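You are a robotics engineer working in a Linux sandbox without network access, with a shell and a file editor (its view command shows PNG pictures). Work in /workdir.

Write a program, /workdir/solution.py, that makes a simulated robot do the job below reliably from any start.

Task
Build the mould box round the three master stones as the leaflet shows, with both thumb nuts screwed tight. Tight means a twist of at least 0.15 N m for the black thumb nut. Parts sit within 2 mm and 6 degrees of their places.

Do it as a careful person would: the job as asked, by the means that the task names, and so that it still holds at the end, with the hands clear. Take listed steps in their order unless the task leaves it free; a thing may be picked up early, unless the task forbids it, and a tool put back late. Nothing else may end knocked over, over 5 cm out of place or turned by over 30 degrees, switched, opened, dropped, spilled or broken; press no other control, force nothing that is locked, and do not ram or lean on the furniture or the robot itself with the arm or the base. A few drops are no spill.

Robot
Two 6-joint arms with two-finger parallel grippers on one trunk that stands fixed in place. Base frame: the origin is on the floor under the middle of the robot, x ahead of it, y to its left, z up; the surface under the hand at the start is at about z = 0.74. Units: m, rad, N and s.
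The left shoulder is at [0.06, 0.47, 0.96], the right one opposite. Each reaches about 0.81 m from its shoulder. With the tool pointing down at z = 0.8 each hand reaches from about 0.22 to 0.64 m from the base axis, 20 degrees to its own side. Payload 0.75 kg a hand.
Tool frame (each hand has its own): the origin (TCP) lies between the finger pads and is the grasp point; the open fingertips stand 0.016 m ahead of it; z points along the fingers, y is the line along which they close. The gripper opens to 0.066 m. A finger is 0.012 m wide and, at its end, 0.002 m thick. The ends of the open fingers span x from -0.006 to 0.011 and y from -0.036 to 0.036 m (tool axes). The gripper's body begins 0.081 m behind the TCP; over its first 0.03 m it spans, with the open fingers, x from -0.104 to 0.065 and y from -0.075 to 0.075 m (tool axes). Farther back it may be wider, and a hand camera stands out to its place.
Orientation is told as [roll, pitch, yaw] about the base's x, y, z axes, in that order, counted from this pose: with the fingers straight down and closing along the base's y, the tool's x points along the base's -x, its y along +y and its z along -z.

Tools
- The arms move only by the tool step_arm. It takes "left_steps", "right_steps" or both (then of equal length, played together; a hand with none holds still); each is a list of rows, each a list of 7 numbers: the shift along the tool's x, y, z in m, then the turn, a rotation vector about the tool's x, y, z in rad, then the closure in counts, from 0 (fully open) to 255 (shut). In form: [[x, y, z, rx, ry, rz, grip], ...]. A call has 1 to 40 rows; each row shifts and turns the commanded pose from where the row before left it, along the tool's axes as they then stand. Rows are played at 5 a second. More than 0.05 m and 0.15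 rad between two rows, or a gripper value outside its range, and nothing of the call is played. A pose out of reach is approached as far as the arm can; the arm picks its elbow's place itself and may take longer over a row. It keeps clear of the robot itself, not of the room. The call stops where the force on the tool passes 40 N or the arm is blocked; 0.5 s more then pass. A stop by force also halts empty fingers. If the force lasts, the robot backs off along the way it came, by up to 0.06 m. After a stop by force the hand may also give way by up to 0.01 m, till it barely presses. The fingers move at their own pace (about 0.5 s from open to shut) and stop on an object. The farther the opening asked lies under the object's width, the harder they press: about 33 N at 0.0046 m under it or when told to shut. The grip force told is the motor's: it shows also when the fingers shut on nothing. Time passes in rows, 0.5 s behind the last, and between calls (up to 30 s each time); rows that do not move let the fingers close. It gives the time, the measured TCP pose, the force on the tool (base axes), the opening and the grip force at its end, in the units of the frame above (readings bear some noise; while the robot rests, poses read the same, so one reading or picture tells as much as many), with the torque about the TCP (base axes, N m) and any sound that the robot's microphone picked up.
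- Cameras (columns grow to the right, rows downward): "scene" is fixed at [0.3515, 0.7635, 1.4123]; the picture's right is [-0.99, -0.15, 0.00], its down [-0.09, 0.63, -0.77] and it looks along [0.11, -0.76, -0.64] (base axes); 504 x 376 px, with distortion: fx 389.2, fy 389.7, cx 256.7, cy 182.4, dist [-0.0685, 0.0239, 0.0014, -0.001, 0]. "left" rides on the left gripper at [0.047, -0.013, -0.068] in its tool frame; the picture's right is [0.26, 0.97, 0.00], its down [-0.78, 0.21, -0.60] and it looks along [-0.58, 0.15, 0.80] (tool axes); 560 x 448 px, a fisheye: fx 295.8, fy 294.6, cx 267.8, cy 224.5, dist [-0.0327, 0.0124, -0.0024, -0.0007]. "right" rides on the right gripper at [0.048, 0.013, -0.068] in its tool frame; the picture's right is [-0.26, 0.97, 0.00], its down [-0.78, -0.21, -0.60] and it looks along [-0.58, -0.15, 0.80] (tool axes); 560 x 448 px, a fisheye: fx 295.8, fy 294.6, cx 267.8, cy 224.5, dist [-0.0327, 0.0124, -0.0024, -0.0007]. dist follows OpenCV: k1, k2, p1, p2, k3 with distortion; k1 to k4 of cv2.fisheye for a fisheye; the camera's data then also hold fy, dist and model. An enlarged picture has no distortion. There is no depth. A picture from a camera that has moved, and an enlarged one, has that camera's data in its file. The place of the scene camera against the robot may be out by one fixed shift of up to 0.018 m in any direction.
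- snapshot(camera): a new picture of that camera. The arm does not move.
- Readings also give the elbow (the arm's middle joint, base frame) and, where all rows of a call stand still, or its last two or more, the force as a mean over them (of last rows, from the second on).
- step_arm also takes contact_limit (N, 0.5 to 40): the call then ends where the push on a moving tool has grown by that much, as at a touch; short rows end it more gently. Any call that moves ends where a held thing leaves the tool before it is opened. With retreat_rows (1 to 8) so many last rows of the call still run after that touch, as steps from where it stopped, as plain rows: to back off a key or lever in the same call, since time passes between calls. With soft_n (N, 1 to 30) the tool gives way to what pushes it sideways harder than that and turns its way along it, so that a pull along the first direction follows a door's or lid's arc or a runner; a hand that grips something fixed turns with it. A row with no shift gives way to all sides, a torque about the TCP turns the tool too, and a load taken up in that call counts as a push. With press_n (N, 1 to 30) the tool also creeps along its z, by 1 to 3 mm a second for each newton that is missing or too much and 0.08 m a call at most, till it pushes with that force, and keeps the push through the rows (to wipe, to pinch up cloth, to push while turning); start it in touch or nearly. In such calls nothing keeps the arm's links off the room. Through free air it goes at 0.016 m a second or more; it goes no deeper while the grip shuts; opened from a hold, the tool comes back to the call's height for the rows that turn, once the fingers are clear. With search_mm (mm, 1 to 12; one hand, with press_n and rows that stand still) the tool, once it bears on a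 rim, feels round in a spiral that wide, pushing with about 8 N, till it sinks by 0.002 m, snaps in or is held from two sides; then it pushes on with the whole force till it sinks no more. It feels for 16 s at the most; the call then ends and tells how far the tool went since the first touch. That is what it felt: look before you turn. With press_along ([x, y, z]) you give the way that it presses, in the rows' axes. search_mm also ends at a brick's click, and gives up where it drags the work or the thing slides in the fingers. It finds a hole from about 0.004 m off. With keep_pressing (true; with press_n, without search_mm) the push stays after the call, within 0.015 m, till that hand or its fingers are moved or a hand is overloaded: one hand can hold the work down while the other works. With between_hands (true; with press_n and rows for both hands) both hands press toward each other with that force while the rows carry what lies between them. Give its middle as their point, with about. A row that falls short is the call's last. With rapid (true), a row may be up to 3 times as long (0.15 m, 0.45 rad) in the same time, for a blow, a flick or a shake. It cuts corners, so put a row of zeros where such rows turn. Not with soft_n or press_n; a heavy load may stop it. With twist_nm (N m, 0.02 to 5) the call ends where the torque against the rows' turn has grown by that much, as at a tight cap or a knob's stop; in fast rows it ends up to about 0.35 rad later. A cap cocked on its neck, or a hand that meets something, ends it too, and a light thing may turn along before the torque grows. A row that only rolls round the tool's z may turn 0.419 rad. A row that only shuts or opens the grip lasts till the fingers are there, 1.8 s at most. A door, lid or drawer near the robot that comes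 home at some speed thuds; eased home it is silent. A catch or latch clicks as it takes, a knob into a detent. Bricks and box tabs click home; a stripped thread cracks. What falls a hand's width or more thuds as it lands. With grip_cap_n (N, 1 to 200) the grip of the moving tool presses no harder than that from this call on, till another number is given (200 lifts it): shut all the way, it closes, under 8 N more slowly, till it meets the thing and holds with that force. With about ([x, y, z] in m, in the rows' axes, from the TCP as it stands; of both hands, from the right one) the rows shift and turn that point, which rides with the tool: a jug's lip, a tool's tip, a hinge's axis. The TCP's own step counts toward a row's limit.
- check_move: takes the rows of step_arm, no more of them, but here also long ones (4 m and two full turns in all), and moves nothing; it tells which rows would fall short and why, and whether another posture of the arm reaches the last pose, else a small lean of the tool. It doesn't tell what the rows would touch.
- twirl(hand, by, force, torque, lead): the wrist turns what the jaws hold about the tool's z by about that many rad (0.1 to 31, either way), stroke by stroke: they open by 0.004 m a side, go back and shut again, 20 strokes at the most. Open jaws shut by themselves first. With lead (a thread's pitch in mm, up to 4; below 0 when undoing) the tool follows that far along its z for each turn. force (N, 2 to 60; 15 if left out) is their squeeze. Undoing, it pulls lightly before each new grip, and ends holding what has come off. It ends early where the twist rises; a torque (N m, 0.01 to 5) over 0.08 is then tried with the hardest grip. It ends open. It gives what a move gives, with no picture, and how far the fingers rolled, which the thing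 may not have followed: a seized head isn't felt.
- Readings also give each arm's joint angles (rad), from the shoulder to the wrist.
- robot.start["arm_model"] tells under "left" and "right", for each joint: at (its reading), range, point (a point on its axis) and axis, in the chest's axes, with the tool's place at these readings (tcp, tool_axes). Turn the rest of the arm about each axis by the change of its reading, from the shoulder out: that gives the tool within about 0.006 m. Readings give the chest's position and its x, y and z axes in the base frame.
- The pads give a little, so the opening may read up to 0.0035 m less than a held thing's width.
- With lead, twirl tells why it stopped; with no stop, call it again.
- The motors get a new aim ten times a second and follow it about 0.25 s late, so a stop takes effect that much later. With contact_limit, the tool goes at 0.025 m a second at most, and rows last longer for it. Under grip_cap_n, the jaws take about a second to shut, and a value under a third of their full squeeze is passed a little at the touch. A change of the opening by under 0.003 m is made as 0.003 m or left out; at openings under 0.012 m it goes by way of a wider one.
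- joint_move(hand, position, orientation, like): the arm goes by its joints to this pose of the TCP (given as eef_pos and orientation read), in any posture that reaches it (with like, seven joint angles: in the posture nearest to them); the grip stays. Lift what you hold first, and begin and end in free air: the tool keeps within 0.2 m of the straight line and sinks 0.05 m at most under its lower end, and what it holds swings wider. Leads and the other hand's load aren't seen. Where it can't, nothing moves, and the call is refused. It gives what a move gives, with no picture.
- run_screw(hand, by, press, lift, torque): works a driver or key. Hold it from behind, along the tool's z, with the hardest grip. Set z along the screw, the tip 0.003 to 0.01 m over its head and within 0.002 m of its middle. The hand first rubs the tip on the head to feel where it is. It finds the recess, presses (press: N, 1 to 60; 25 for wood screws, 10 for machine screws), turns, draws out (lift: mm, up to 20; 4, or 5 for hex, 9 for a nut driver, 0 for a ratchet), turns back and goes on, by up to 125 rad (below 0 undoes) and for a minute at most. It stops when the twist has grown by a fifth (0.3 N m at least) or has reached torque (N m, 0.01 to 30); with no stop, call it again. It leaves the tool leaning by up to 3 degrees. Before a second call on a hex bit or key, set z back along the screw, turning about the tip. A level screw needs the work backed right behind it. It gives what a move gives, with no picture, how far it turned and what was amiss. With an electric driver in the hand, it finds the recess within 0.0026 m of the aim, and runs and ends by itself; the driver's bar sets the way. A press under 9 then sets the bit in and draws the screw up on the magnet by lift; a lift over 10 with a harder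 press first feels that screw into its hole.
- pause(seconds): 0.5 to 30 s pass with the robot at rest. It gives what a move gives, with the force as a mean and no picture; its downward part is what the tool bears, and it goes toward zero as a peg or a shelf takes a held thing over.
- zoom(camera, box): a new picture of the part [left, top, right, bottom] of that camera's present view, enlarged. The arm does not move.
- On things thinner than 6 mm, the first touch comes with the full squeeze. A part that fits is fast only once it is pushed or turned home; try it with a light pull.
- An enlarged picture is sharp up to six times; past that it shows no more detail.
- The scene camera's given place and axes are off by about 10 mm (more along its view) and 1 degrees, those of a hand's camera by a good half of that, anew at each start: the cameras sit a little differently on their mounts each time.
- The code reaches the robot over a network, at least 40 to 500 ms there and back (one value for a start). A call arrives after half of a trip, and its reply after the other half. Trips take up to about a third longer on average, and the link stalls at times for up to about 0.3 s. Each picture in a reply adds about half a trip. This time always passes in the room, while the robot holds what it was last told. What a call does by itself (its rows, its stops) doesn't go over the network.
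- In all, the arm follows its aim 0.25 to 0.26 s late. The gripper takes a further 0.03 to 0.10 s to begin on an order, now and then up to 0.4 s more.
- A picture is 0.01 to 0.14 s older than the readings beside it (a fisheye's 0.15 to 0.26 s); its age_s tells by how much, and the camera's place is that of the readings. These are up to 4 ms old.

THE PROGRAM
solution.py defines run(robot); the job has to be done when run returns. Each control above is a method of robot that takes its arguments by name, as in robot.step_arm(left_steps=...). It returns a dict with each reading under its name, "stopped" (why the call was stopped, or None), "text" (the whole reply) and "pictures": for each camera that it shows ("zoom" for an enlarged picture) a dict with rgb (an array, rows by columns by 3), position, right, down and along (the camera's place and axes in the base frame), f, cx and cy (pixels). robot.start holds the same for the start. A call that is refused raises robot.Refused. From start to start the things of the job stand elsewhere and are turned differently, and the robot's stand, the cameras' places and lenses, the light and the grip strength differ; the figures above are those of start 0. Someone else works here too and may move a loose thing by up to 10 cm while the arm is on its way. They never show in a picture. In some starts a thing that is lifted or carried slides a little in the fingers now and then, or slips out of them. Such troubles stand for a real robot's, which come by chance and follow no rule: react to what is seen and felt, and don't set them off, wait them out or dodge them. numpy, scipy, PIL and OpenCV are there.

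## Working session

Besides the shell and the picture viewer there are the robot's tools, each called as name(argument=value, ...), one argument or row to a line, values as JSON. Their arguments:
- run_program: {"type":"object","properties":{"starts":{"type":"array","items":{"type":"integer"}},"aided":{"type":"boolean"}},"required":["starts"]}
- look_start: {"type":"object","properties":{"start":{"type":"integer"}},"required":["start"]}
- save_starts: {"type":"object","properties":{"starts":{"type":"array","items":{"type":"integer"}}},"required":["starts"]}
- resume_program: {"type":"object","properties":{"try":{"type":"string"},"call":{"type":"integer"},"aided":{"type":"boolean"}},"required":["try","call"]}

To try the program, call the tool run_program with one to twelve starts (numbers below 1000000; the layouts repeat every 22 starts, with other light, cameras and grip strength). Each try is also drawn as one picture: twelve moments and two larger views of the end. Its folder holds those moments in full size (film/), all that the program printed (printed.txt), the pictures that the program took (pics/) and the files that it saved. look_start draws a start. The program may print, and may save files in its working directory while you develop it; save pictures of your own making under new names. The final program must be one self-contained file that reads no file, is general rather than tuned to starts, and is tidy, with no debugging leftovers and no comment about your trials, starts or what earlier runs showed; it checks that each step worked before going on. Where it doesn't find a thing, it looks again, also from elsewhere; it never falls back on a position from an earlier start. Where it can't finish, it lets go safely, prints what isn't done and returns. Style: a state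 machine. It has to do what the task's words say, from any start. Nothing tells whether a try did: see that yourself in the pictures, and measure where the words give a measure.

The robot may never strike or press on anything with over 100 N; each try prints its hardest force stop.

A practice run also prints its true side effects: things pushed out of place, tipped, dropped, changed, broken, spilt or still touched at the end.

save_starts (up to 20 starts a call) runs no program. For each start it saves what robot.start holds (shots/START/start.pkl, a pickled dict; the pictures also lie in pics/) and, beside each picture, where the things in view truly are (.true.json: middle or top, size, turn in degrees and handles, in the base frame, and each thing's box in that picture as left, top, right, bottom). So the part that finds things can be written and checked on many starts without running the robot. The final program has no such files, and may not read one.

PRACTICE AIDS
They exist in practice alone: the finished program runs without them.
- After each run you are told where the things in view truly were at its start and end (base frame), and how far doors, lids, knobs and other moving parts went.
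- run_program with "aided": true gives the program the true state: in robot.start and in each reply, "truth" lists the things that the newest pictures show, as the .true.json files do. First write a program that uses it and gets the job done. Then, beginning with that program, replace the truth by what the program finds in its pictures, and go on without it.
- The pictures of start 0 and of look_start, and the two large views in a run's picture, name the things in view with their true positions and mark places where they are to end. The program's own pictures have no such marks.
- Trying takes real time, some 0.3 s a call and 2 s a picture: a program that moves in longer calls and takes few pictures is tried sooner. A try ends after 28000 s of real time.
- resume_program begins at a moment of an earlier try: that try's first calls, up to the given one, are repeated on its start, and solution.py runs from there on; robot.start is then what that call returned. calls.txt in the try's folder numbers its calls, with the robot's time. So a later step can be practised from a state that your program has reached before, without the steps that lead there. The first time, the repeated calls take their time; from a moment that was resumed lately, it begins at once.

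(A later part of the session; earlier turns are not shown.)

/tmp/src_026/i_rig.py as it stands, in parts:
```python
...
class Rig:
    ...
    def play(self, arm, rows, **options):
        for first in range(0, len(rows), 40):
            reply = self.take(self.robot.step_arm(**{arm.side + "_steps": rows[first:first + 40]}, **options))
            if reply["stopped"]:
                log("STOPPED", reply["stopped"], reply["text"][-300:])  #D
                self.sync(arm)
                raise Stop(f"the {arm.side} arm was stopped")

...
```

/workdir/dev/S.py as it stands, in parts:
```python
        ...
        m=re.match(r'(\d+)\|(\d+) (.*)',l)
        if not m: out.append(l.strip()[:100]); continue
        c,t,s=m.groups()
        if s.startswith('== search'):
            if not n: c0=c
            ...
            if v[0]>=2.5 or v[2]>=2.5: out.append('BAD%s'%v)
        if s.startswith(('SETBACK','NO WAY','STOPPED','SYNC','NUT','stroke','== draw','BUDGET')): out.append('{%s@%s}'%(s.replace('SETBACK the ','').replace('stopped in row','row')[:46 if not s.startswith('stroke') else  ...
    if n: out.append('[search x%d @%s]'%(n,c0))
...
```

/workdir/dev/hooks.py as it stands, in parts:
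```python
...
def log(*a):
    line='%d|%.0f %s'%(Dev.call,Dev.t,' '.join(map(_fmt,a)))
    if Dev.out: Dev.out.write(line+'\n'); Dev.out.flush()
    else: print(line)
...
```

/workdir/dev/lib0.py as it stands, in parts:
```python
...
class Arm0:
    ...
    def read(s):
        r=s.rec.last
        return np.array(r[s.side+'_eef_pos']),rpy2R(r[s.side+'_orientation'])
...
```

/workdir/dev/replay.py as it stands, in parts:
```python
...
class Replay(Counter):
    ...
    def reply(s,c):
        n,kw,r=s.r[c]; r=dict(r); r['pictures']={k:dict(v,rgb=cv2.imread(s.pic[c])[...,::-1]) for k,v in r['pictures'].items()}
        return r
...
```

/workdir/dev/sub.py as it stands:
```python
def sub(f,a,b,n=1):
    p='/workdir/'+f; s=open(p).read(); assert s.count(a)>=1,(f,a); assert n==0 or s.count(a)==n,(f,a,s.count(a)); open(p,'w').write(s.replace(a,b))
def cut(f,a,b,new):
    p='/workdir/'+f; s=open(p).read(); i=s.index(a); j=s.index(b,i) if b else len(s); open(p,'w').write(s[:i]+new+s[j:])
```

run_program(
  starts=[1,5,7,10,11,12,13,14,16,17,18,19],
  aided=true,
)

```text
start 1: the program ran to its end; ended at 2134 s after 1039 calls; force stops 0; side effects: none; picture: runs/027_start1/film.png
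truly, at the start (base frame, m): oval master stone middle [0.327, -0.397, 0.757], turned 158.0 degrees; orange sprue cone middle [0.494, 0.307, 0.768], turned -130.0 degrees; round master stone middle [0.532, -0.4, 0.756], turned 63.0 degrees; orange sprue cone middle [0.543, 0.301, 0.768], turned 125.0 degrees; small master stone middle [0.354, -0.229, 0.758], turned 8.0 degrees; orange sprue cone middle [0.408, 0.285, 0.768], turned -178.0 degrees; long white wall middle [0.443, 0.214, 0.774], turned 0.0 degrees; long white wall middle [0.443, 0.259, 0.774], turned 0.0 degrees; teal cross wall middle [0.503, -0.196, 0.771], turned 0.0 degrees; teal cross wall middle [0.503, -0.243, 0.771], turned 0.0 degrees; teal cross wall middle [0.503, -0.29, 0.771], turned 0.0 degrees; teal cross wall middle [0.503, -0.337, 0.771], turned 0.0 degrees; black thumb nut middle [0.363, 0.364, 0.757], turned -143.0 degrees; black thumb nut middle [0.482, 0.379, 0.757], turned 104.0 degrees; mould box base middle [0.463, 0.009, 0.785], turned -90.0 degrees; casting work board middle [0.443, 0.009, 0.754], turned -90.0 degrees
truly, at the end (base frame, m): oval master stone middle [0.458, 0.074, 0.768], turned -91.0 degrees; orange sprue cone middle [0.458, 0.074, 0.782], turned -150.0 degrees; round master stone middle [0.457, -0.009, 0.768], turned 161.0 degrees; orange sprue cone middle [0.456, -0.008, 0.782], turned 72.0 degrees; small master stone middle [0.455, -0.091, 0.768], turned -93.0 degrees; orange sprue cone middle [0.455, -0.091, 0.782], turned -140.0 degrees; long white wall middle [0.513, -0.01, 0.784], turned -91.0 degrees; long white wall middle [0.401, -0.007, 0.784], turned -91.0 degrees; teal cross wall middle [0.458, 0.032, 0.786], turned -2.0 degrees; teal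 cross wall middle [0.456, -0.05, 0.786], turned -1.0 degrees; teal cross wall middle [0.454, -0.132, 0.786], turned -2.0 degrees; teal cross wall middle [0.46, 0.114, 0.786], turned -2.0 degrees; black thumb nut middle [0.46, 0.126, 0.817], turned 171.0 degrees; black thumb nut middle [0.453, -0.143, 0.817], turned 10.0 degrees
Setback: the oval stone doesn't go in
Setback: the oval stone doesn't go in
Setback: the right arm was stopped
The mould box is built and both nuts are tight.
calls 1039 t 2133.5 real 3389 seated 14 setbacks 3

start 5: the program ran to its end; ended at 1916 s after 1062 calls; force stops 0; side effects: none; picture: runs/027_start5/film.png
truly, at the start (base frame, m): oval master stone middle [0.368, -0.108, 0.758], turned 63.0 degrees; orange sprue cone middle [0.622, 0.181, 0.768], turned -107.0 degrees; round master stone middle [0.42, -0.314, 0.758], turned 151.0 degrees; orange sprue cone middle [0.383, 0.124, 0.768], turned 114.0 degrees; small master stone middle [0.52, -0.382, 0.758], turned -106.0 degrees; orange sprue cone middle [0.452, 0.399, 0.768], turned -170.0 degrees; long white wall middle [0.493, 0.214, 0.774], turned 0.0 degrees; long white wall middle [0.493, 0.259, 0.774], turned 0.0 degrees; teal cross wall middle [0.553, -0.196, 0.771], turned 0.0 degrees; teal cross wall middle [0.553, -0.243, 0.771], turned 0.0 degrees; teal cross wall middle [0.553, -0.29, 0.771], turned 0.0 degrees; teal cross wall middle [0.553, -0.337, 0.771], turned 0.0 degrees; black thumb nut middle [0.45, 0.302, 0.757], turned 97.0 degrees; black thumb nut middle [0.635, 0.298, 0.757], turned -5.0 degrees; casting work board middle [0.493, 0.009, 0.754], turned -90.0 degrees; mould box base middle [0.513, 0.009, 0.785], turned -90.0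 degrees
truly, at the end (base frame, m): oval master stone middle [0.534, 0.066, 0.768], turned 83.0 degrees; orange sprue cone middle [0.521, -0.015, 0.782], turned -146.0 degrees; round master stone middle [0.521, -0.015, 0.768], turned 112.0 degrees; orange sprue cone middle [0.509, -0.096, 0.782], turned 66.0 degrees; small master stone middle [0.509, -0.096, 0.768], turned -100.0 degrees; orange sprue cone middle [0.534, 0.066, 0.782], turned 121.0 degrees; long white wall middle [0.577, -0.024, 0.784], turned -99.0 degrees; long white wall middle [0.466, -0.007, 0.784], turned -99.0 degrees; teal cross wall middle [0.515, -0.056, 0.786], turned -9.0 degrees; teal cross wall middle [0.541, 0.106, 0.786], turned -9.0 degrees; teal cross wall middle [0.528, 0.025, 0.786], turned -9.0 degrees; teal cross wall middle [0.502, -0.137, 0.786], turned -9.0 degrees; black thumb nut middle [0.5, -0.148, 0.817], turned -85.0 degrees; black thumb nut middle [0.542, 0.118, 0.817], turned -92.0 degrees
Not done: the left thumb nut is not in place
calls 1062 t 1915.5 real 3137 seated 13 setbacks 0

start 7: the program ran to its end; ended at 1604 s after 853 calls; force stops 0; side effects: none; picture: runs/027_start7/film.png
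truly, at the start (base frame, m): oval master stone middle [0.326, -0.295, 0.758], turned -108.0 degrees; orange sprue cone middle [0.59, 0.416, 0.759], turned -52.0 degrees; round master stone middle [0.504, -0.395, 0.757], turned 73.0 degrees; orange sprue cone middle [0.457, 0.417, 0.759], turned -82.0 degrees; small master stone middle [0.3, -0.066, 0.758], turned 134.0 degrees; orange sprue cone middle [0.535, 0.317, 0.768], turned -38.0 degrees; long white wall middle [0.443, 0.214, 0.774], turned 0.0 degrees; long white wall middle [0.443, 0.259, 0.774], turned 0.0 degrees; teal cross wall middle [0.503, -0.196, 0.771], turned 0.0 degrees; teal cross wall middle [0.503, -0.243, 0.771], turned 0.0 degrees; teal cross wall middle [0.503, -0.29, 0.771], turned 0.0 degrees; teal cross wall middle [0.503, -0.337, 0.771], turned 0.0 degrees; black thumb nut middle [0.288, 0.069, 0.755], turned 62.0 degrees; black thumb nut middle [0.354, 0.062, 0.757], turned 94.0 degrees; mould box base middle [0.463, 0.009, 0.785], turned -90.0 degrees; casting work board middle [0.443, 0.009, 0.754], turned -90.0 degrees
truly, at the end (base frame, m): oval master stone middle [0.474, 0.092, 0.768], turned 88.0 degrees; orange sprue cone middle [0.473, 0.01, 0.782], turned -83.0 degrees; round master stone middle [0.473, 0.01, 0.768], turned -168.0 degrees; orange sprue cone middle [0.475, 0.092, 0.782], turned -93.0 degrees; small master stone middle [0.471, -0.072, 0.768], turned -91.0 degrees; orange sprue cone middle [0.471, -0.072, 0.782], turned -18.0 degrees; long white wall middle [0.529, 0.009, 0.784], turned -91.0 degrees; long white wall middle [0.417, 0.011, 0.784], turned -91.0 degrees; teal cross wall middle [0.474, 0.052, 0.786], turned -1.0 degrees; teal cross wall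 middle [0.472, -0.031, 0.786], turned -1.0 degrees; teal cross wall middle [0.47, -0.113, 0.786], turned -1.0 degrees; teal cross wall middle [0.475, 0.133, 0.786], turned -1.0 degrees; black thumb nut middle [0.47, -0.124, 0.817], turned 142.0 degrees; black thumb nut middle [0.476, 0.145, 0.817], turned 48.0 degrees
The mould box is built and both nuts are tight.
calls 853 t 1603.6 real 2665 seated 14 setbacks 0

start 10: the program ran to its end; ended at 2146 s after 1177 calls; force stops 0; side effects: none; picture: runs/027_start10/film.png
truly, at the start (base frame, m): oval master stone middle [0.358, -0.381, 0.758], turned -86.0 degrees; orange sprue cone middle [0.419, 0.303, 0.768], turned 68.0 degrees; round master stone middle [0.306, -0.497, 0.757], turned -21.0 degrees; orange sprue cone middle [0.46, 0.268, 0.768], turned 103.0 degrees; small master stone middle [0.587, -0.047, 0.758], turned -5.0 degrees; orange sprue cone middle [0.603, 0.079, 0.759], turned 83.0 degrees; long white wall middle [0.443, 0.114, 0.774], turned 0.0 degrees; long white wall middle [0.443, 0.159, 0.774], turned 0.0 degrees; teal cross wall middle [0.503, -0.296, 0.771], turned 0.0 degrees; teal cross wall middle [0.503, -0.343, 0.771], turned 0.0 degrees; teal cross wall middle [0.503, -0.39, 0.771], turned 0.0 degrees; teal cross wall middle [0.503, -0.437, 0.771], turned 0.0 degrees; black thumb nut middle [0.587, 0.278, 0.757], turned -38.0 degrees; black thumb nut middle [0.465, 0.211, 0.757], turned -75.0 degrees; mould box base middle [0.463, -0.091, 0.785], turned -90.0 degrees; casting work board middle [0.443, -0.091, 0.754], turned -90.0 degrees
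truly, at the end (base frame, m): oval master stone middle [0.468, -0.021, 0.768], turned 88.0 degrees; orange sprue cone middle [0.461, -0.184, 0.782], turned -36.0 degrees; round master stone middle [0.464, -0.103, 0.768], turned 95.0 degrees; orange sprue cone middle [0.464, -0.103, 0.782], turned 27.0 degrees; small master stone middle [0.461, -0.185, 0.768], turned -93.0 degrees; orange sprue cone middle [0.468, -0.021, 0.782], turned 50.0 degrees; long white wall middle [0.408, -0.1, 0.784], turned -92.0 degrees; long white wall middle [0.52, -0.105, 0.784], turned -92.0 degrees; teal cross wall middle [0.469, 0.02, 0.786], turned -2.0 degrees; teal cross wall middle [0.459, -0.226, 0.786], turned -2.0 degrees; teal cross wall middle [0.462, -0.144, 0.786], turned -2.0 degrees; teal cross wall middle [0.466, -0.062, 0.786], turned -2.0 degrees; black thumb nut middle [0.47, 0.032, 0.817], turned -93.0 degrees; black thumb nut middle [0.459, -0.237, 0.817], turned -79.0 degrees; mould box base middle [0.464, -0.103, 0.785], turned -92.0 degrees
The mould box is built and both nuts are tight.
calls 1177 t 2145.6 real 3062 seated 14 setbacks 0

start 11: the program ran to its end; ended at 1473 s after 818 calls; force stops 0; side effects: none; picture: runs/027_start11/film.png
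truly, at the start (base frame, m): oval master stone middle [0.32, -0.214, 0.758], turned -113.0 degrees; orange sprue cone middle [0.359, 0.289, 0.768], turned 133.0 degrees; round master stone middle [0.371, -0.363, 0.758], turned -71.0 degrees; orange sprue cone middle [0.47, 0.395, 0.768], turned -34.0 degrees; small master stone middle [0.457, -0.395, 0.757], turned 35.0 degrees; orange sprue cone middle [0.578, 0.073, 0.768], turned 56.0 degrees; long white wall middle [0.443, 0.214, 0.774], turned 0.0 degrees; long white wall middle [0.443, 0.259, 0.774], turned 0.0 degrees; teal cross wall middle [0.503, -0.196, 0.771], turned 0.0 degrees; teal cross wall middle [0.503, -0.243, 0.771], turned 0.0 degrees; teal cross wall middle [0.503, -0.29, 0.771], turned 0.0 degrees; teal cross wall middle [0.503, -0.337, 0.771], turned 0.0 degrees; black thumb nut middle [0.522, 0.374, 0.757], turned -106.0 degrees; black thumb nut middle [0.535, 0.294, 0.757], turned -93.0 degrees; mould box base middle [0.463, 0.009, 0.785], turned -90.0 degrees; casting work board middle [0.443, 0.009, 0.754], turned -90.0 degrees
truly, at the end (base frame, m): oval master stone middle [0.472, 0.089, 0.768], turned 89.0 degrees; orange sprue cone middle [0.47, 0.007, 0.782], turned -176.0 degrees; round master stone middle [0.47, 0.007, 0.768], turned -103.0 degrees; orange sprue cone middle [0.472, 0.09, 0.782], turned -44.0 degrees; small master stone middle [0.469, -0.075, 0.768], turned 89.0 degrees; orange sprue cone middle [0.469, -0.075, 0.782], turned 44.0 degrees; long white wall middle [0.414, 0.008, 0.784], turned -91.0 degrees; long white wall middle [0.526, 0.006, 0.784], turned 89.0 degrees; teal cross wall middle [0.471, 0.048, 0.786], turned -1.0 degrees; teal cross wall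 middle [0.47, -0.034, 0.786], turned -1.0 degrees; teal cross wall middle [0.473, 0.13, 0.786], turned -1.0 degrees; teal cross wall middle [0.469, -0.116, 0.786], turned -1.0 degrees; black thumb nut middle [0.468, -0.127, 0.817], turned -85.0 degrees; black thumb nut middle [0.473, 0.142, 0.817], turned -116.0 degrees
The mould box is built and both nuts are tight.
calls 818 t 1473.0 real 2552 seated 14 setbacks 0

start 12: the program ran to its end; ended at 2018 s after 1105 calls; force stops 0; side effects: none; picture: runs/027_start12/film.png
truly, at the start (base frame, m): oval master stone middle [0.314, -0.255, 0.758], turned -98.0 degrees; orange sprue cone middle [0.344, -0.015, 0.768], turned -6.0 degrees; round master stone middle [0.308, -0.431, 0.758], turned 14.0 degrees; orange sprue cone middle [0.585, 0.064, 0.768], turned 136.0 degrees; small master stone middle [0.289, -0.15, 0.757], turned -46.0 degrees; orange sprue cone middle [0.288, 0.068, 0.759], turned 130.0 degrees; long white wall middle [0.443, 0.114, 0.774], turned 0.0 degrees; long white wall middle [0.443, 0.159, 0.774], turned 0.0 degrees; teal cross wall middle [0.503, -0.296, 0.771], turned 0.0 degrees; teal cross wall middle [0.503, -0.343, 0.771], turned 0.0 degrees; teal cross wall middle [0.503, -0.39, 0.771], turned 0.0 degrees; teal cross wall middle [0.503, -0.437, 0.771], turned 0.0 degrees; black thumb nut middle [0.287, 0.263, 0.755], turned 158.0 degrees; black thumb nut middle [0.452, 0.295, 0.757], turned 104.0 degrees; mould box base middle [0.463, -0.091, 0.785], turned -90.0 degrees; casting work board middle [0.443, -0.091, 0.754], turned -90.0 degrees
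truly, at the end (base frame, m): oval master stone middle [0.471, -0.035, 0.768], turned -92.0 degrees; orange sprue cone middle [0.465, -0.199, 0.782], turned -39.0 degrees; round master stone middle [0.468, -0.116, 0.768], turned 132.0 degrees; orange sprue cone middle [0.471, -0.035, 0.782], turned 113.0 degrees; small master stone middle [0.465, -0.199, 0.768], turned 88.0 degrees; orange sprue cone middle [0.468, -0.116, 0.782], turned 98.0 degrees; long white wall middle [0.524, -0.118, 0.784], turned -92.0 degrees; long white wall middle [0.412, -0.114, 0.784], turned -92.0 degrees; teal cross wall middle [0.472, 0.007, 0.786], turned -2.0 degrees; teal cross wall middle [0.464, -0.239, 0.786], turned -2.0 degrees; teal cross wall middle [0.466, -0.157, 0.786], turned -2.0 degrees; teal cross wall middle [0.469, -0.075, 0.786], turned -2.0 degrees; black thumb nut middle [0.472, 0.018, 0.817], turned -138.0 degrees; black thumb nut middle [0.463, -0.251, 0.817], turned 42.0 degrees; mould box base middle [0.468, -0.116, 0.785], turned -92.0 degrees
Setback: the left arm was stopped
The mould box is built and both nuts are tight.
calls 1105 t 2018.1 real 3519 seated 14 setbacks 1

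start 13: the program ran to its end; ended at 1587 s after 850 calls; force stops 0; side effects: none; picture: runs/027_start13/film.png
truly, at the start (base frame, m): oval master stone middle [0.347, -0.323, 0.758], turned 163.0 degrees; orange sprue cone middle [0.278, -0.037, 0.752], turned 89.0 degrees; round master stone middle [0.478, -0.494, 0.757], turned 22.0 degrees; orange sprue cone middle [0.314, 0.329, 0.748], turned -138.0 degrees; small master stone middle [0.284, -0.181, 0.756], turned 53.0 degrees; orange sprue cone middle [0.378, 0.315, 0.759], turned -76.0 degrees; long white wall middle [0.443, 0.114, 0.774], turned 0.0 degrees; long white wall middle [0.443, 0.159, 0.774], turned 0.0 degrees; teal cross wall middle [0.503, -0.296, 0.771], turned 0.0 degrees; teal cross wall middle [0.503, -0.343, 0.771], turned 0.0 degrees; teal cross wall middle [0.503, -0.39, 0.771], turned 0.0 degrees; teal cross wall middle [0.503, -0.437, 0.771], turned 0.0 degrees; black thumb nut middle [0.299, 0.234, 0.757], turned -87.0 degrees; black thumb nut middle [0.435, 0.285, 0.757], turned 166.0 degrees; mould box base middle [0.463, -0.091, 0.785], turned -90.0 degrees; casting work board middle [0.443, -0.091, 0.754], turned -90.0 degrees
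truly, at the end (base frame, m): oval master stone middle [0.454, 0.005, 0.768], turned 87.0 degrees; orange sprue cone middle [0.445, -0.16, 0.782], turned 42.0 degrees; round master stone middle [0.449, -0.078, 0.768], turned 149.0 degrees; orange sprue cone middle [0.449, -0.078, 0.782], turned 126.0 degrees; small master stone middle [0.445, -0.16, 0.768], turned -94.0 degrees; orange sprue cone middle [0.454, 0.005, 0.782], turned -49.0 degrees; long white wall middle [0.505, -0.08, 0.784], turned -93.0 degrees; long white wall middle [0.393, -0.074, 0.784], turned -93.0 degrees; teal cross wall middle [0.456, 0.046, 0.786], turned -3.0 degrees; teal cross wall middle [0.447, -0.118, 0.786], turned -3.0 degrees; teal cross wall middle [0.443, -0.2, 0.786], turned -3.0 degrees; teal cross wall middle [0.451, -0.037, 0.786], turned -3.0 degrees; black thumb nut middle [0.456, 0.057, 0.817], turned 155.0 degrees
Setback: the right arm was stopped
Setback: the right arm was stopped
The mould box is built and both nuts are tight.
calls 850 t 1587.4 real 2574 seated 14 setbacks 2

start 14: the program ran to its end; ended at 1793 s after 937 calls; force stops 0; side effects: none; picture: runs/027_start14/film.png
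truly, at the start (base frame, m): oval master stone middle [0.48, -0.49, 0.758], turned 100.0 degrees; orange sprue cone middle [0.326, 0.08, 0.768], turned 144.0 degrees; round master stone middle [0.341, -0.377, 0.758], turned -101.0 degrees; orange sprue cone middle [0.403, 0.195, 0.768], turned 100.0 degrees; small master stone middle [0.335, -0.058, 0.758], turned -8.0 degrees; orange sprue cone middle [0.508, 0.199, 0.768], turned -134.0 degrees; long white wall middle [0.443, 0.114, 0.774], turned 0.0 degrees; long white wall middle [0.443, 0.159, 0.774], turned 0.0 degrees; teal cross wall middle [0.503, -0.296, 0.771], turned 0.0 degrees; teal cross wall middle [0.503, -0.343, 0.771], turned 0.0 degrees; teal cross wall middle [0.503, -0.39, 0.771], turned 0.0 degrees; teal cross wall middle [0.503, -0.437, 0.771], turned 0.0 degrees; black thumb nut middle [0.378, 0.261, 0.757], turned -109.0 degrees; black thumb nut middle [0.578, 0.268, 0.757], turned 122.0 degrees; casting work board middle [0.443, -0.091, 0.754], turned -90.0 degrees; mould box base middle [0.463, -0.091, 0.785], turned -90.0 degrees
truly, at the end (base frame, m): oval master stone middle [0.47, -0.019, 0.768], turned 91.0 degrees; orange sprue cone middle [0.471, -0.182, 0.782], turned 104.0 degrees; round master stone middle [0.471, -0.101, 0.768], turned -11.0 degrees; orange sprue cone middle [0.47, -0.101, 0.782], turned 131.0 degrees; small master stone middle [0.471, -0.182, 0.768], turned -89.0 degrees; orange sprue cone middle [0.47, -0.019, 0.782], turned -153.0 degrees; long white wall middle [0.526, -0.1, 0.784], turned -89.0 degrees; long white wall middle [0.414, -0.101, 0.784], turned -89.0 degrees; teal cross wall middle [0.469, 0.023, 0.786], turned 1.0 degrees; teal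 cross wall middle [0.471, -0.223, 0.787], turned 1.0 degrees; teal cross wall middle [0.47, -0.141, 0.786], turned 0.0 degrees; teal cross wall middle [0.47, -0.059, 0.786], turned 0.0 degrees; black thumb nut middle [0.472, -0.235, 0.817], turned 162.0 degrees; black thumb nut middle [0.469, 0.034, 0.817], turned 20.0 degrees; mould box base middle [0.47, -0.101, 0.785], turned -89.0 degrees
Setback: the right arm was stopped
Setback: the right arm was stopped
Setback: the left arm was stopped
The mould box is built and both nuts are tight.
calls 937 t 1792.7 real 3063 seated 14 setbacks 3

start 16: the program ran to its end; ended at 1837 s after 1058 calls; force stops 0; side effects: none; picture: runs/027_start16/film.png
truly, at the start (base frame, m): oval master stone middle [0.457, -0.395, 0.758], turned -101.0 degrees; orange sprue cone middle [0.538, 0.235, 0.768], turned 37.0 degrees; round master stone middle [0.4, -0.515, 0.758], turned -147.0 degrees; orange sprue cone middle [0.546, 0.193, 0.768], turned -144.0 degrees; small master stone middle [0.427, -0.31, 0.758], turned 161.0 degrees; long white wall middle [0.543, 0.064, 0.774], turned 0.0 degrees; long white wall middle [0.543, 0.109, 0.774], turned 0.0 degrees; teal cross wall middle [0.603, -0.346, 0.771], turned 0.0 degrees; teal cross wall middle [0.603, -0.393, 0.771], turned 0.0 degrees; teal cross wall middle [0.603, -0.44, 0.771], turned 0.0 degrees; teal cross wall middle [0.603, -0.487, 0.771], turned 0.0 degrees; black thumb nut middle [0.478, 0.236, 0.757], turned -47.0 degrees; black thumb nut middle [0.387, -0.127, 0.755], turned 143.0 degrees; casting work board middle [0.543, -0.141, 0.754], turned -90.0 degrees; mould box base middle [0.563, -0.141, 0.785], turned -90.0 degrees
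truly, at the end (base frame, m): oval master stone middle [0.528, -0.071, 0.768], turned -92.0 degrees; orange sprue cone middle [0.524, -0.153, 0.782], turned 121.0 degrees; round master stone middle [0.524, -0.153, 0.768], turned -37.0 degrees; orange sprue cone middle [0.528, -0.071, 0.782], turned 175.0 degrees; small master stone middle [0.52, -0.234, 0.768], turned 86.0 degrees; orange sprue cone middle [0.52, -0.234, 0.782], turned -74.0 degrees; long white wall middle [0.58, -0.155, 0.784], turned 87.0 degrees; long white wall middle [0.468, -0.149, 0.784], turned -93.0 degrees; teal cross wall middle [0.53, -0.029, 0.786], turned -3.0 degrees; teal cross wall middle [0.526, -0.111, 0.786], turned -3.0 degrees; teal cross wall middle [0.518, -0.275, 0.786], turned -3.0 degrees; teal cross wall middle [0.522, -0.193, 0.786], turned -3.0 degrees; black thumb nut middle [0.53, -0.018, 0.817], turned -18.0 degrees; black thumb nut middle [0.517, -0.287, 0.817], turned 145.0 degrees; mould box base middle [0.524, -0.152, 0.785], turned -93.0 degrees
Setback: the right arm was stopped
Setback: the right arm was stopped
The mould box is built and both nuts are tight.
calls 1058 t 1837.3 real 3090 seated 14 setbacks 2

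start 17: the program ran to its end; ended at 2110 s after 1176 calls; force stops 0; side effects: none; picture: runs/027_start17/film.png
truly, at the start (base frame, m): oval master stone middle [0.458, -0.281, 0.758], turned -86.0 degrees; orange sprue cone middle [0.534, 0.394, 0.768], turned -18.0 degrees; round master stone middle [0.418, -0.069, 0.758], turned 67.0 degrees; orange sprue cone middle [0.7, 0.333, 0.759], turned -165.0 degrees; small master stone middle [0.429, 0.112, 0.758], turned 29.0 degrees; orange sprue cone middle [0.692, 0.126, 0.768], turned 124.0 degrees; long white wall middle [0.543, 0.214, 0.774], turned 0.0 degrees; long white wall middle [0.543, 0.259, 0.774], turned 0.0 degrees; teal cross wall middle [0.603, -0.196, 0.771], turned 0.0 degrees; teal cross wall middle [0.603, -0.243, 0.771], turned 0.0 degrees; teal cross wall middle [0.603, -0.29, 0.771], turned 0.0 degrees; teal cross wall middle [0.603, -0.337, 0.771], turned 0.0 degrees; black thumb nut middle [0.477, 0.395, 0.757], turned 109.0 degrees; black thumb nut middle [0.388, 0.341, 0.755], turned -128.0 degrees; casting work board middle [0.543, 0.009, 0.754], turned -90.0 degrees; mould box base middle [0.563, 0.009, 0.785], turned -90.0 degrees
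truly, at the end (base frame, m): oval master stone middle [0.544, 0.093, 0.768], turned 87.0 degrees; orange sprue cone middle [0.543, 0.094, 0.782], turned -21.0 degrees; round master stone middle [0.538, 0.011, 0.768], turned 54.0 degrees; orange sprue cone middle [0.538, 0.011, 0.782], turned 162.0 degrees; small master stone middle [0.533, -0.071, 0.768], turned -92.0 degrees; orange sprue cone middle [0.533, -0.071, 0.782], turned 110.0 degrees; long white wall middle [0.483, 0.015, 0.784], turned -94.0 degrees; long white wall middle [0.594, 0.008, 0.784], turned -94.0 degrees; teal cross wall middle [0.546, 0.134, 0.786], turned -4.0 degrees; teal cross wall middle [0.536, -0.03, 0.786], turned -3.0 degrees; teal cross wall middle [0.541, 0.052, 0.786], turned -4.0 degrees; teal cross wall middle [0.531, -0.112, 0.786], turned -3.0 degrees; black thumb nut middle [0.547, 0.145, 0.817], turned 31.0 degrees
Setback: the right arm was stopped
Setback: the left arm was stopped
Setback: the cross wall doesn't go in
The mould box is built and both nuts are tight.
calls 1176 t 2110.1 real 3431 seated 14 setbacks 3

start 18: the program ran to its end; ended at 2091 s after 1233 calls; force stops 0; side effects: none; picture: runs/027_start18/film.png
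truly, at the start (base frame, m): oval master stone middle [0.395, -0.264, 0.758], turned -102.0 degrees; orange sprue cone middle [0.407, 0.186, 0.768], turned -160.0 degrees; round master stone middle [0.473, -0.421, 0.758], turned -90.0 degrees; orange sprue cone middle [0.689, 0.152, 0.768], turned -14.0 degrees; small master stone middle [0.399, -0.039, 0.758], turned 177.0 degrees; orange sprue cone middle [0.609, 0.233, 0.768], turned 112.0 degrees; long white wall middle [0.543, 0.064, 0.774], turned 0.0 degrees; long white wall middle [0.543, 0.109, 0.774], turned 0.0 degrees; teal cross wall middle [0.603, -0.346, 0.771], turned 0.0 degrees; teal cross wall middle [0.603, -0.393, 0.771], turned 0.0 degrees; teal cross wall middle [0.603, -0.44, 0.771], turned 0.0 degrees; teal cross wall middle [0.603, -0.487, 0.771], turned 0.0 degrees; black thumb nut middle [0.532, 0.24, 0.757], turned -156.0 degrees; black thumb nut middle [0.512, 0.152, 0.757], turned 106.0 degrees; pink box middle [0.648, 0.703, 0.748], turned -4.0 degrees; orange stone middle [0.648, 0.788, 0.749], turned -82.0 degrees
truly, at the end (base frame, m): oval master stone middle [0.523, -0.055, 0.768], turned -87.0 degrees; orange sprue cone middle [0.523, -0.055, 0.782], turned -62.0 degrees; round master stone middle [0.528, -0.137, 0.768], turned 10.0 degrees; orange sprue cone middle [0.533, -0.218, 0.782], turned 45.0 degrees; small master stone middle [0.533, -0.219, 0.768], turned 93.0 degrees; orange sprue cone middle [0.528, -0.137, 0.782], turned 142.0 degrees; long white wall middle [0.584, -0.133, 0.784], turned 94.0 degrees; long white wall middle [0.472, -0.14, 0.784], turned -86.0 degrees; teal cross wall middle [0.52, -0.014, 0.786], turned 3.0 degrees; teal cross wall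 middle [0.526, -0.095, 0.786], turned 4.0 degrees; teal cross wall middle [0.536, -0.26, 0.786], turned 3.0 degrees; teal cross wall middle [0.531, -0.177, 0.786], turned 4.0 degrees; black thumb nut middle [0.536, -0.271, 0.817], turned 47.0 degrees; black thumb nut middle [0.52, -0.003, 0.817], turned 135.0 degrees; mould box base middle [0.528, -0.137, 0.785], turned -87.0 degrees
Setback: the right arm was stopped
Setback: the cone doesn't go in
The mould box is built and both nuts are tight.
calls 1233 t 2091.1 real 3558 seated 14 setbacks 2

start 19: the program ran to its end; ended at 2134 s after 980 calls; force stops 0; side effects: none; picture: runs/027_start19/film.png
truly, at the start (base frame, m): oval master stone middle [0.344, -0.234, 0.758], turned -71.0 degrees; orange sprue cone middle [0.412, 0.323, 0.768], turned -16.0 degrees; round master stone middle [0.416, -0.376, 0.758], turned -148.0 degrees; orange sprue cone middle [0.564, 0.431, 0.748], turned 14.0 degrees; small master stone middle [0.36, -0.111, 0.758], turned 111.0 degrees; orange sprue cone middle [0.609, 0.289, 0.768], turned -132.0 degrees; long white wall middle [0.493, 0.214, 0.774], turned 0.0 degrees; long white wall middle [0.493, 0.259, 0.774], turned 0.0 degrees; teal cross wall middle [0.553, -0.196, 0.771], turned 0.0 degrees; teal cross wall middle [0.553, -0.243, 0.771], turned 0.0 degrees; teal cross wall middle [0.553, -0.29, 0.771], turned 0.0 degrees; teal cross wall middle [0.553, -0.337, 0.771], turned 0.0 degrees; black thumb nut middle [0.469, 0.388, 0.757], turned -23.0 degrees; black thumb nut middle [0.51, 0.293, 0.757], turned 102.0 degrees; casting work board middle [0.493, 0.009, 0.754], turned -90.0 degrees; mould box base middle [0.513, 0.009, 0.785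], turned -90.0 degrees
truly, at the end (base frame, m): oval master stone middle [0.531, 0.072, 0.768], turned 87.0 degrees; orange sprue cone middle [0.53, 0.072, 0.782], turned -89.0 degrees; round master stone middle [0.524, -0.01, 0.768], turned -60.0 degrees; orange sprue cone middle [0.519, -0.092, 0.782], turned -121.0 degrees; small master stone middle [0.519, -0.092, 0.768], turned 87.0 degrees; orange sprue cone middle [0.524, -0.01, 0.782], turned -136.0 degrees; long white wall middle [0.58, -0.014, 0.784], turned -94.0 degrees; long white wall middle [0.468, -0.006, 0.784], turned -94.0 degrees; teal cross wall middle [0.521, -0.051, 0.786], turned -4.0 degrees; teal cross wall middle [0.527, 0.031, 0.786], turned -4.0 degrees; teal cross wall middle [0.533, 0.113, 0.786], turned -4.0 degrees; teal cross wall middle [0.515, -0.133, 0.786], turned -4.0 degrees; black thumb nut middle [0.515, -0.144, 0.817], turned 159.0 degrees; black thumb nut middle [0.534, 0.124, 0.817], turned 80.0 degrees
Setback: the cone doesn't go in
The mould box is built and both nuts are tight.
calls 980 t 2134.0 real 3449 seated 14 setbacks 1
```

```bash
cd /workdir; python dev/S.py 027 200 | sed 's/the held thing left the tool//g; s/{stroke [a-z]* [^}]*}//g; s/{SETBACK[^}]*}//; s/{[a-z]* arm was stopped@[0-9]*}//g; s/STOPPED stopped in row/SLIP/g; s/STOPPED row/STOP/g' | cut -c1-900
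```

```text
027_start1 t 2125 [search x1 @37] 40:rova_ 56:lova> 7 {oval stone doesn't go in@138} 7 {oval stone doesn't go in@213} 222:lova> 1 250:rsma> 1 279:rrou> 1 305:lcon> 2 339:lcon> 2 370:lcon> 2 399:llon> 1 426:llon> 1 454:rcro> 4 500:rcro> 4 544:lcro> 4 590:rcro> 4 635:rcro> 4 676:lthu> 2 712:lthu> 2  {NUT 16 2 True [-0.4 1.0 -5.8 -0.2 0.2 -40.0]@889}  {STOP 16 (right hand): the held thing le@1002} right joints allow a turn about the tool's z of: [2.967, -3.142] chest position: [0.0002, -0.0, 0.9598] chest axes: [[1.0, 0.0, 0.0], [0.0, 1.0, 0.0], [0.0, 0.0, 1.0]] stopped in row 16 (right hand): ; the commanded pose is now the measured   {NUT 1 2 True [-0.5 0.2 -5.2 0.4 -0.2 -60.4]@1037} 

027_start10 t 2137 [search x88 @37] 317:rsma> 1 344:rova_ 360:lova> 1 387:rrou> 1 414:lcon_ 432:lcon> 2 465:rcon> 2 499:lcon> 2 532:llon> 2 569:rlon> 1 598:llon> 1 628:rcro> 4 674:rcro> 4 718:rcro> 4 762:rcro> 4 809:lthu_ 827:rthu> 4 874:lthu> 2  {NUT 13 2 True [-0.7 -1.0 -4.3 0.2 0.1 60.4]@1023}  {NUT 16 2 True [0.4 -0.3 -5.4 -0.3 0.4 -39.5]@1175} 

027_start11 t 1466 37:rova_ 53:lova> 1 81:rsma> 2 116:rrou> 1 144:lcon> 3 186:lcon> 2 215:lcon> 2 245:llon> 1 269:llon> 1 295:rcro> 4 339:rcro> 4 383:lcro> 4 428:rcro> 4 474:rcro> 4 521:lthu> 2 555:lthu> 2  {NUT 13 2 True [0.1 -0.0 -5.1 -0.2 0.2 -49.2]@706}  {NUT 12 2 True [0.1 -0.6 -3.9 0.3 0.1 -60.5]@816} 

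027_start12 t 2012 [search x4 @37] 55:rsma> 1 85:rova> 1 108:rrou> 1 132:lcon> 2 166:rcon> 2 197:rcon> 2 230:llon> 2 269:rlon> 1 297:llon> 1 324:rcro> 4 366:rcro> 4 412:rcro> 4 456:rcro> 4 503:lthu_ 522:lthu> 2 555:rthu> 2  {NUT 26 0 True [-0.1 0.5 -6.1 0.7 0.1 -60.1]@801}  {STOP 1 (left hand): the held thing left@965} left joints allow a turn about the tool's z of: [4.363, -1.571] chest position: [0.0002, 0.0001, 0.9599] chest axes: [[1.0, 0.0, 0.0], [0.0, 1.0, 0.0], [0.0, 0.0, 1.0]] stopped in row 1 (left hand): ; the commanded pose is now the measured o   {NUT 0 2 True [-0.5 0.1 -6.1 0.1 0.1 -60.1]@991}  {NUT 12 2 True [-0.2 -0.5 -4.4 0.1 -0.3 29.8]@1103} 

027_start13 t 1579 [search x5 @37] 58:rsma> 1 87:rova> 1 112:rrou> 1 137:rcon_ 153:lcon> 159:lcon> 2 191:rcon> 2 224:lcon> 2 259:llon> 2 293:rlon> {STOP 6 (right hand): the held thing lef@302} right joints allow a turn about the tool's z of: [4.014, -1.92] chest position: [-0.0001, -0.0002, 0.9599] chest axes: [[1.0, 0.0, 0.0], [0.0, 1.0, 0.0], [0.0, 0.0, 1.0]] stopped in row 6 (right hand): ; the commanded pose is now the measured   308:llon> 1 337:rlon> 342:rcro> 4 387:rcro> 4 429:rcro> 4 468:rcro> 4 508:lthu_ 526:rthu> 2 558:lthu> 2  {STOP 26 (right hand): the held thing le@691} right joints allow a turn about the tool's z of: [1.571, -4.538] chest position: [-0.0001, -0.0002, 0.9599] chest axes: [[1.0, 0.0, 0.0], [0.0, 1.0, 0.0], [0.0, 0.0, 1.0]] stopped in row 26 (right hand): ; the commanded pose is now the measured   {NUT 0 2 True [0.2 -0.6 -7.2 0.5 -0.4 30.2]@716}  {NUT 15 2 True

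027_start14 t 1784 37:rova> 1 65:rsma> {STOP 8 (right hand): the held thing lef@74} right joints allow a turn about the tool's z of: [4.712, -1.396] chest position: [0.0001, 0.0002, 0.96] chest axes: [[1.0, 0.0, 0.0], [0.0, 1.0, 0.0], [0.0, 0.0, 1.0]] stopped in row 8 (right hand): ; the commanded pose is now the measured   80:rsma> 1 108:rrou> 1 134:lcon> 2 167:lcon> 2 198:rcon> 2 234:llon> 2 273:llon> 1 302:rcro> 4 348:rcro> {STOP 5 (right hand): the held thing lef@356} right joints allow a turn about the tool's z of: [2.793, -3.142] chest position: [0.0001, 0.0002, 0.96] chest axes: [[1.0, 0.0, 0.0], [0.0, 1.0, 0.0], [0.0, 0.0, 1.0]] stopped in row 5 (right hand): ; the commanded pose is now the measured   362:rcro> 4 402:rcro> 4 450:rcro> 4 491:lthu_ 509:rthu> 2 542:lthu> 2  {NUT 13 2 True [-0.1 -0.5 -4.6 0.1 -0.1 29.9]@696}  {STOP 12 (left hand): the held thing lef@853} left joints 

027_start16 t 1829 37:rova> 1 62:rsma> 1 89:rrou> 1 {== draw_base real 262@112} 123:lcon_ 143:lcon> 4 186:rcon> 2 218:rcon> 2 249:rlon> 1 277:llon> 2 313:rcro> 4 357:rcro> 4 402:rcro> {STOP 6 (right hand): the held thing lef@410} right joints allow a turn about the tool's z of: [2.967, -2.967] chest position: [0.0001, 0.0001, 0.96] chest axes: [[1.0, 0.0, 0.0], [0.0, 1.0, 0.0], [0.0, 0.0, 1.0]] stopped in row 6 (right hand): ; the commanded pose is now the measured   416:rcro> {STOP 6 (right hand): the held thing lef@422} right joints allow a turn about the tool's z of: [2.967, -2.967] chest position: [0.0001, 0.0001, 0.96] chest axes: [[1.0, 0.0, 0.0], [0.0, 1.0, 0.0], [0.0, 0.0, 1.0]] stopped in row 6 (right hand): ; the commanded pose is now the measured   428:rcro> 4 470:rcro> 4 510:lthu> 3 554:rthu> 2  {NUT 12 2 True [-0.6 -0.9 -4.6 0.2 -0.3 30.0]@692}  {NUT 44 2 True [-0.7 0.4 -5.4

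027_start17 t 2102 [search x2 @37] 45:rova_ {STOP 8 (right hand): the held thing lef@54} right joints allow a turn about the tool's z of: [2.269, -3.665] chest position: [-0.0, -0.0, 0.9599] chest axes: [[1.0, 0.0, 0.0], [0.0, 1.0, 0.0], [0.0, 0.0, 1.0]] stopped in row 8 (right hand): ; the commanded pose is now the measured   [search x1 @60] 63:rova_ 79:lsma_ 97:lsma_ 113:rsma> 1 139:lova> 1 168:lrou> {STOP 6 (left hand): the held thing left@175} left joints allow a turn about the tool's z of: [4.014, -2.094] chest position: [-0.0, -0.0, 0.9599] chest axes: [[1.0, 0.0, 0.0], [0.0, 1.0, 0.0], [0.0, 0.0, 1.0]] stopped in row 6 (left hand): ; the commanded pose is now the measured o  181:lrou> 185:lrou> 1 {== draw_base real 415@211} 223:lcon> 2 255:lcon> 2 289:lcon> 2 321:llon> 1 349:llon> 1 376:rcro> 4 422:lcro> 7 {cross wall doesn't go in@494} 4 531:rcro> 4 574:lcro> 4 618:rcro> 4 663:rc

027_start18 t 2083 [search x7 @37] 62:rsma> {STOP 7 (right hand): the held thing lef@70} right joints allow a turn about the tool's z of: [4.538, -1.396] chest position: [0.0001, -0.0, 0.9599] chest axes: [[1.0, 0.0, 0.0], [0.0, 1.0, 0.0], [0.0, 0.0, 1.0]] stopped in row 7 (right hand): ; the commanded pose is now the measured   76:rsma> 1 100:rova> 1 124:rrou> 1 {== draw_base real 301@148} 159:lcon_ 177:lcon> 5 239:rcon> 7 {cone doesn't go in@308} 3 BAD[3.1, 1.6, 1.6] 343:rcon> {NO WAY <724.9 196.7 747.6 tilt79/-118 yaw-118>@347} [search x1 @347] 352:lcon_ 369:rcon> 2 404:rlon> 1 431:llon> 1 460:rcro> 4 506:rcro> 4 550:rcro> 4 592:rcro> 6 640:lthu_ 659:lthu> 2 688:rthu> [search x1 @693] 696:rthu> 2  {NUT 13 2 True [-1.1 -0.5 -5.0 0.3 -0.1 -9.7]@842}  {NUT 47 2 True [-0.2 0.0 -5.4 -0.1 0.6 -39.7]@1231} 

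027_start19 t 2124 37:rova_ 53:lova> 1 78:rsma> 1 106:rrou> 1 131:lcon> 137:lcon> 7 {cone doesn't go in@208} 4 249:lcon> 253:lcon> 2 283:lcon> 2 314:llon> 1 341:llon> 1 369:rcro> 4 411:lcro> 6 468:rcro> 4 512:rcro> 4 555:lcro> 6 613:rcro> 4 655:lthu_ 661:lthu_ 677:rthu> 2 706:lthu> 2  {NUT 13 2 True [-0.6 -0.6 -5.0 -0.1 -0.6 40.4]@859}  {NUT 13 2 True [-0.2 0.0 -5.4 -0.0 0.1 -30.2]@978} 

027_start5 t 1905 37:rsma_ 53:rsma> 1 76:lova> 1 102:rrou> 1 128:rcon> 2 159:lcon> 2 190:lcon> 2 218:llon> 1 243:llon> 1 272:rcro> 4 314:lcro> 6 366:rcro> 4 411:lcro> 5 460:rcro> 5 504:rcro> 4 545:lthu_ 551:lthu_ 568:lthu> 572:rthu> 2 607:lthu> 2  {NUT 21 0 True [0.1 -0.4 -5.5 0.4 0.1 39.8]@820}  {NUT 0 2 True [-0.7 -0.9 -5.2 0.4 -0.4 39.8]@841}  {NUT 14 0 False [-0.2 0.1 1.2 0.2 0.3 -30.0]@967} {NO WAY <586.4 93.5 771.2 tilt0/152 yaw-0>@979} {NO WAY <586.8 92.3 771.8 tilt0/-75 yaw0>@982} [search x8 @967] 991:lthu> {NO WAY <584.6 92.7 770.7 tilt0/124 yaw0>@1033} {NO WAY <586.5 92.2 772.0 tilt0/66 yaw0>@1060} [search x22 @994] 

027_start7 t 1596 37:rova_ 53:lova> 1 79:rsma> 1 108:rrou> 2 141:lcon> 2 175:lcon> 2 203:lcon> 2 235:llon> 1 262:llon> 1 290:rcro> 4 334:rcro> 4 379:lcro> 4 422:rcro> 4 464:rcro> 4 507:rthu> 2 537:lthu> 2  {NUT 18 2 True [-0.0 0.5 -4.8 -0.1 -0.1 -40.0]@734}  {NUT 13 2 True [0.3 -0.6 -4.5 0.1 -0.1 9.9]@851} 
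```

View /workdir/runs/027_start16/film.png

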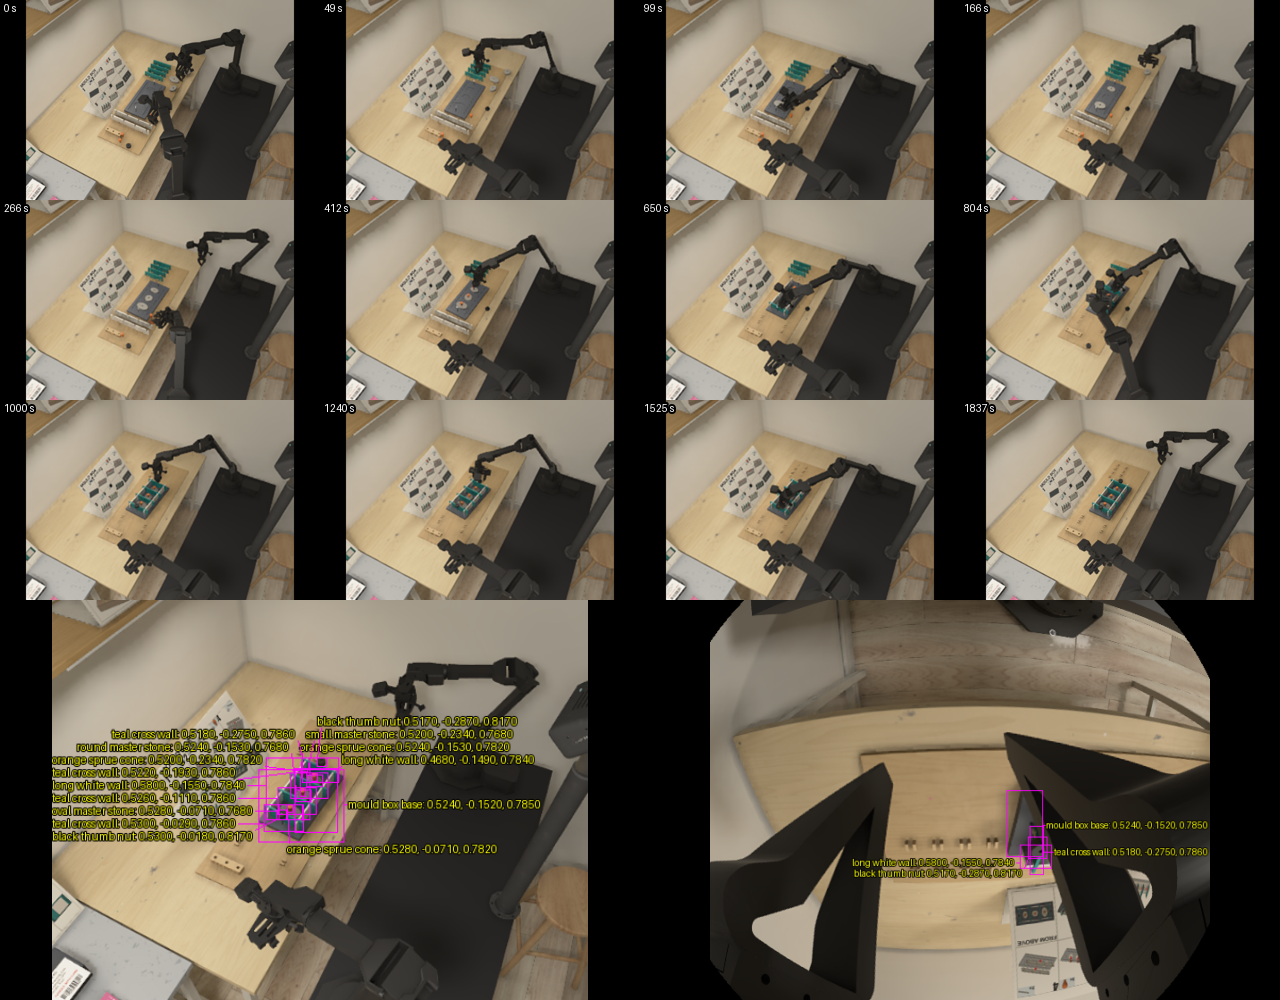

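```bash
cd /workdir; python - <<'E'
exec(open('/workdir/dev/sub.py').read())
sub('src/i_rig.py','''log("STOPPED", reply["stopped"], reply["text"][-300:])''','''log("STOPPED", reply["stopped"][:70])''')
sub('dev/S.py','''if not m: out.append(l.strip()[:100]); continue''','''if not m:
            if re.match('Traceback|.*Error',l): out.append(l.strip()[:100])
            continue''')
sub('dev/S.py','''if s.startswith(('SETBACK','NO WAY','STOPPED','SYNC','NUT','stroke','== draw','BUDGET')):''','''if s.startswith('STOPPED'): out.append('{%s@%s}'%('SLIP' if 'held thing' in s else s[19:70],c))
        if s.startswith('NUT'): out.append('{%s z%s@%s}'%(' '.join(s.split()[:4]),s.split()[6],c))
        if s.startswith(('SETBACK','NO WAY','SYNC','== draw','BUDGET')) and 'was stopped' not in s:''')
E
for s in 1 5 7 10 11 12 13 14 16 17 18 19; do echo "$s: $(awk '/stroke/{printf "\n   %s %s: ",$3,$NF} /twists/{match($0,/\[.*\]/); n=split(substr($0,RSTART+1,RLENGTH-2),a," "); m=-99; for(i=1;i<=n;i++) if(a[i]+0>m) m=a[i]+0; printf "%d ",m} /STOPPED/&&st{printf "STOP "} /stroke/{st=1}' runs/027_start$s/log.txt)"; done
```

```text
1: 
   left 180.00: 2 3 6 7 4 6 4 3 6 8 5 12 15 16 32 15 24 25 29 
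   right 180.00: 7 9 11 6 8 9 12 9 13 14 9 9 10 52 13 STOP 
   right 180.00: 15 26 31 
5: 
   right 180.00: 3 12 1 8 0 14 1 -1 -1 1 10 6 6 16 20 22 23 21 22 21 24 
   right 180.00: 36 37 
   left 180.00: 3 10 5 7 7 6 10 7 1 7 4 4 9 30 10 
7: 
   left 180.00: 3 15 3 1 5 8 7 3 11 9 11 4 12 20 24 23 27 23 21 30 34 
   right 180.00: 0 2 9 0 4 5 9 4 0 1 5 7 3 40 44 
10: 
   right 180.00: -3 2 2 2 -2 1 -2 1 2 3 2 3 3 63 62 
   left 150.00: 7 11 9 3 -3 16 8 15 4 0 0 -3 0 9 17 24 29 31 
11: 
   left 180.00: -1 4 3 12 2 1 0 5 -1 3 5 1 8 53 58 
   right 180.00: 1 3 0 10 1 1 3 4 6 2 1 4 57 54 
12: 
   left 140.00: 0 7 6 5 3 0 5 1 10 0 7 -1 0 11 -2 -1 12 34 8 5 12 7 9 9 9 6 12 
   left 140.00: 14 11 14 15 9 20 16 15 20 15 23 19 22 20 16 19 22 16 STOP 
   left 130.00: 26 27 
   right 180.00: 1 3 8 1 4 7 15 13 3 4 -1 0 51 49 
13: 
   right 180.00: -1 11 17 12 14 10 12 13 13 13 11 10 12 STOP 
   right 180.00: 38 30 
   left 150.00: 2 1 6 -4 2 0 -3 1 0 6 10 9 0 1 6 45 52 
14: 
   right 180.00: 11 11 12 11 7 12 11 9 12 9 12 8 7 55 57 
   left 140.00: -3 2 -8 2 -4 0 5 -1 -6 5 -5 -3 -6 7 6 2 8 9 25 -10 STOP 
   left 130.00: 14 14 21 21 24 24 25 25 
16: 
   right 180.00: 10 9 6 11 6 3 0 8 9 0 5 5 31 45 
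   right 60.00: -1 -1 6 2 1 0 -6 -10 -6 -7 -4 -5 -1 -2 -9 -3 -4 -4 -1 -7 9 -8 -4 5 7 -9 -9 -6 7 -8 -2 10 -5 6 -2 -7 12 10 18 16 22 23 19 18 27 27 
17: 
   right 140.00: 16 -4 -5 0 -4 -1 10 1 7 3 2 3 1 12 7 14 11 16 30 10 11 10 16 20 21 20 22 
   right 140.00: 30 23 32 26 
   left 160.00: 0 7 6 5 3 3 4 2 0 9 7 9 7 5 28 36 
18: 
   right 180.00: -1 10 3 5 8 9 3 9 3 7 2 4 4 41 46 
   left 70.00: 0 -2 -6 5 0 7 5 -3 4 -12 -6 -2 -5 5 -2 -5 6 7 -5 -4 -2 -5 -1 0 5 2 -5 4 0 0 10 10 15 7 8 12 9 9 14 21 20 18 13 21 23 23 24 25 30 
19: 
   right 180.00: 6 4 11 7 2 10 13 4 13 3 11 5 10 36 31 
   left 170.00: 6 12 9 10 4 14 3 12 4 -2 5 2 2 29 26 
```

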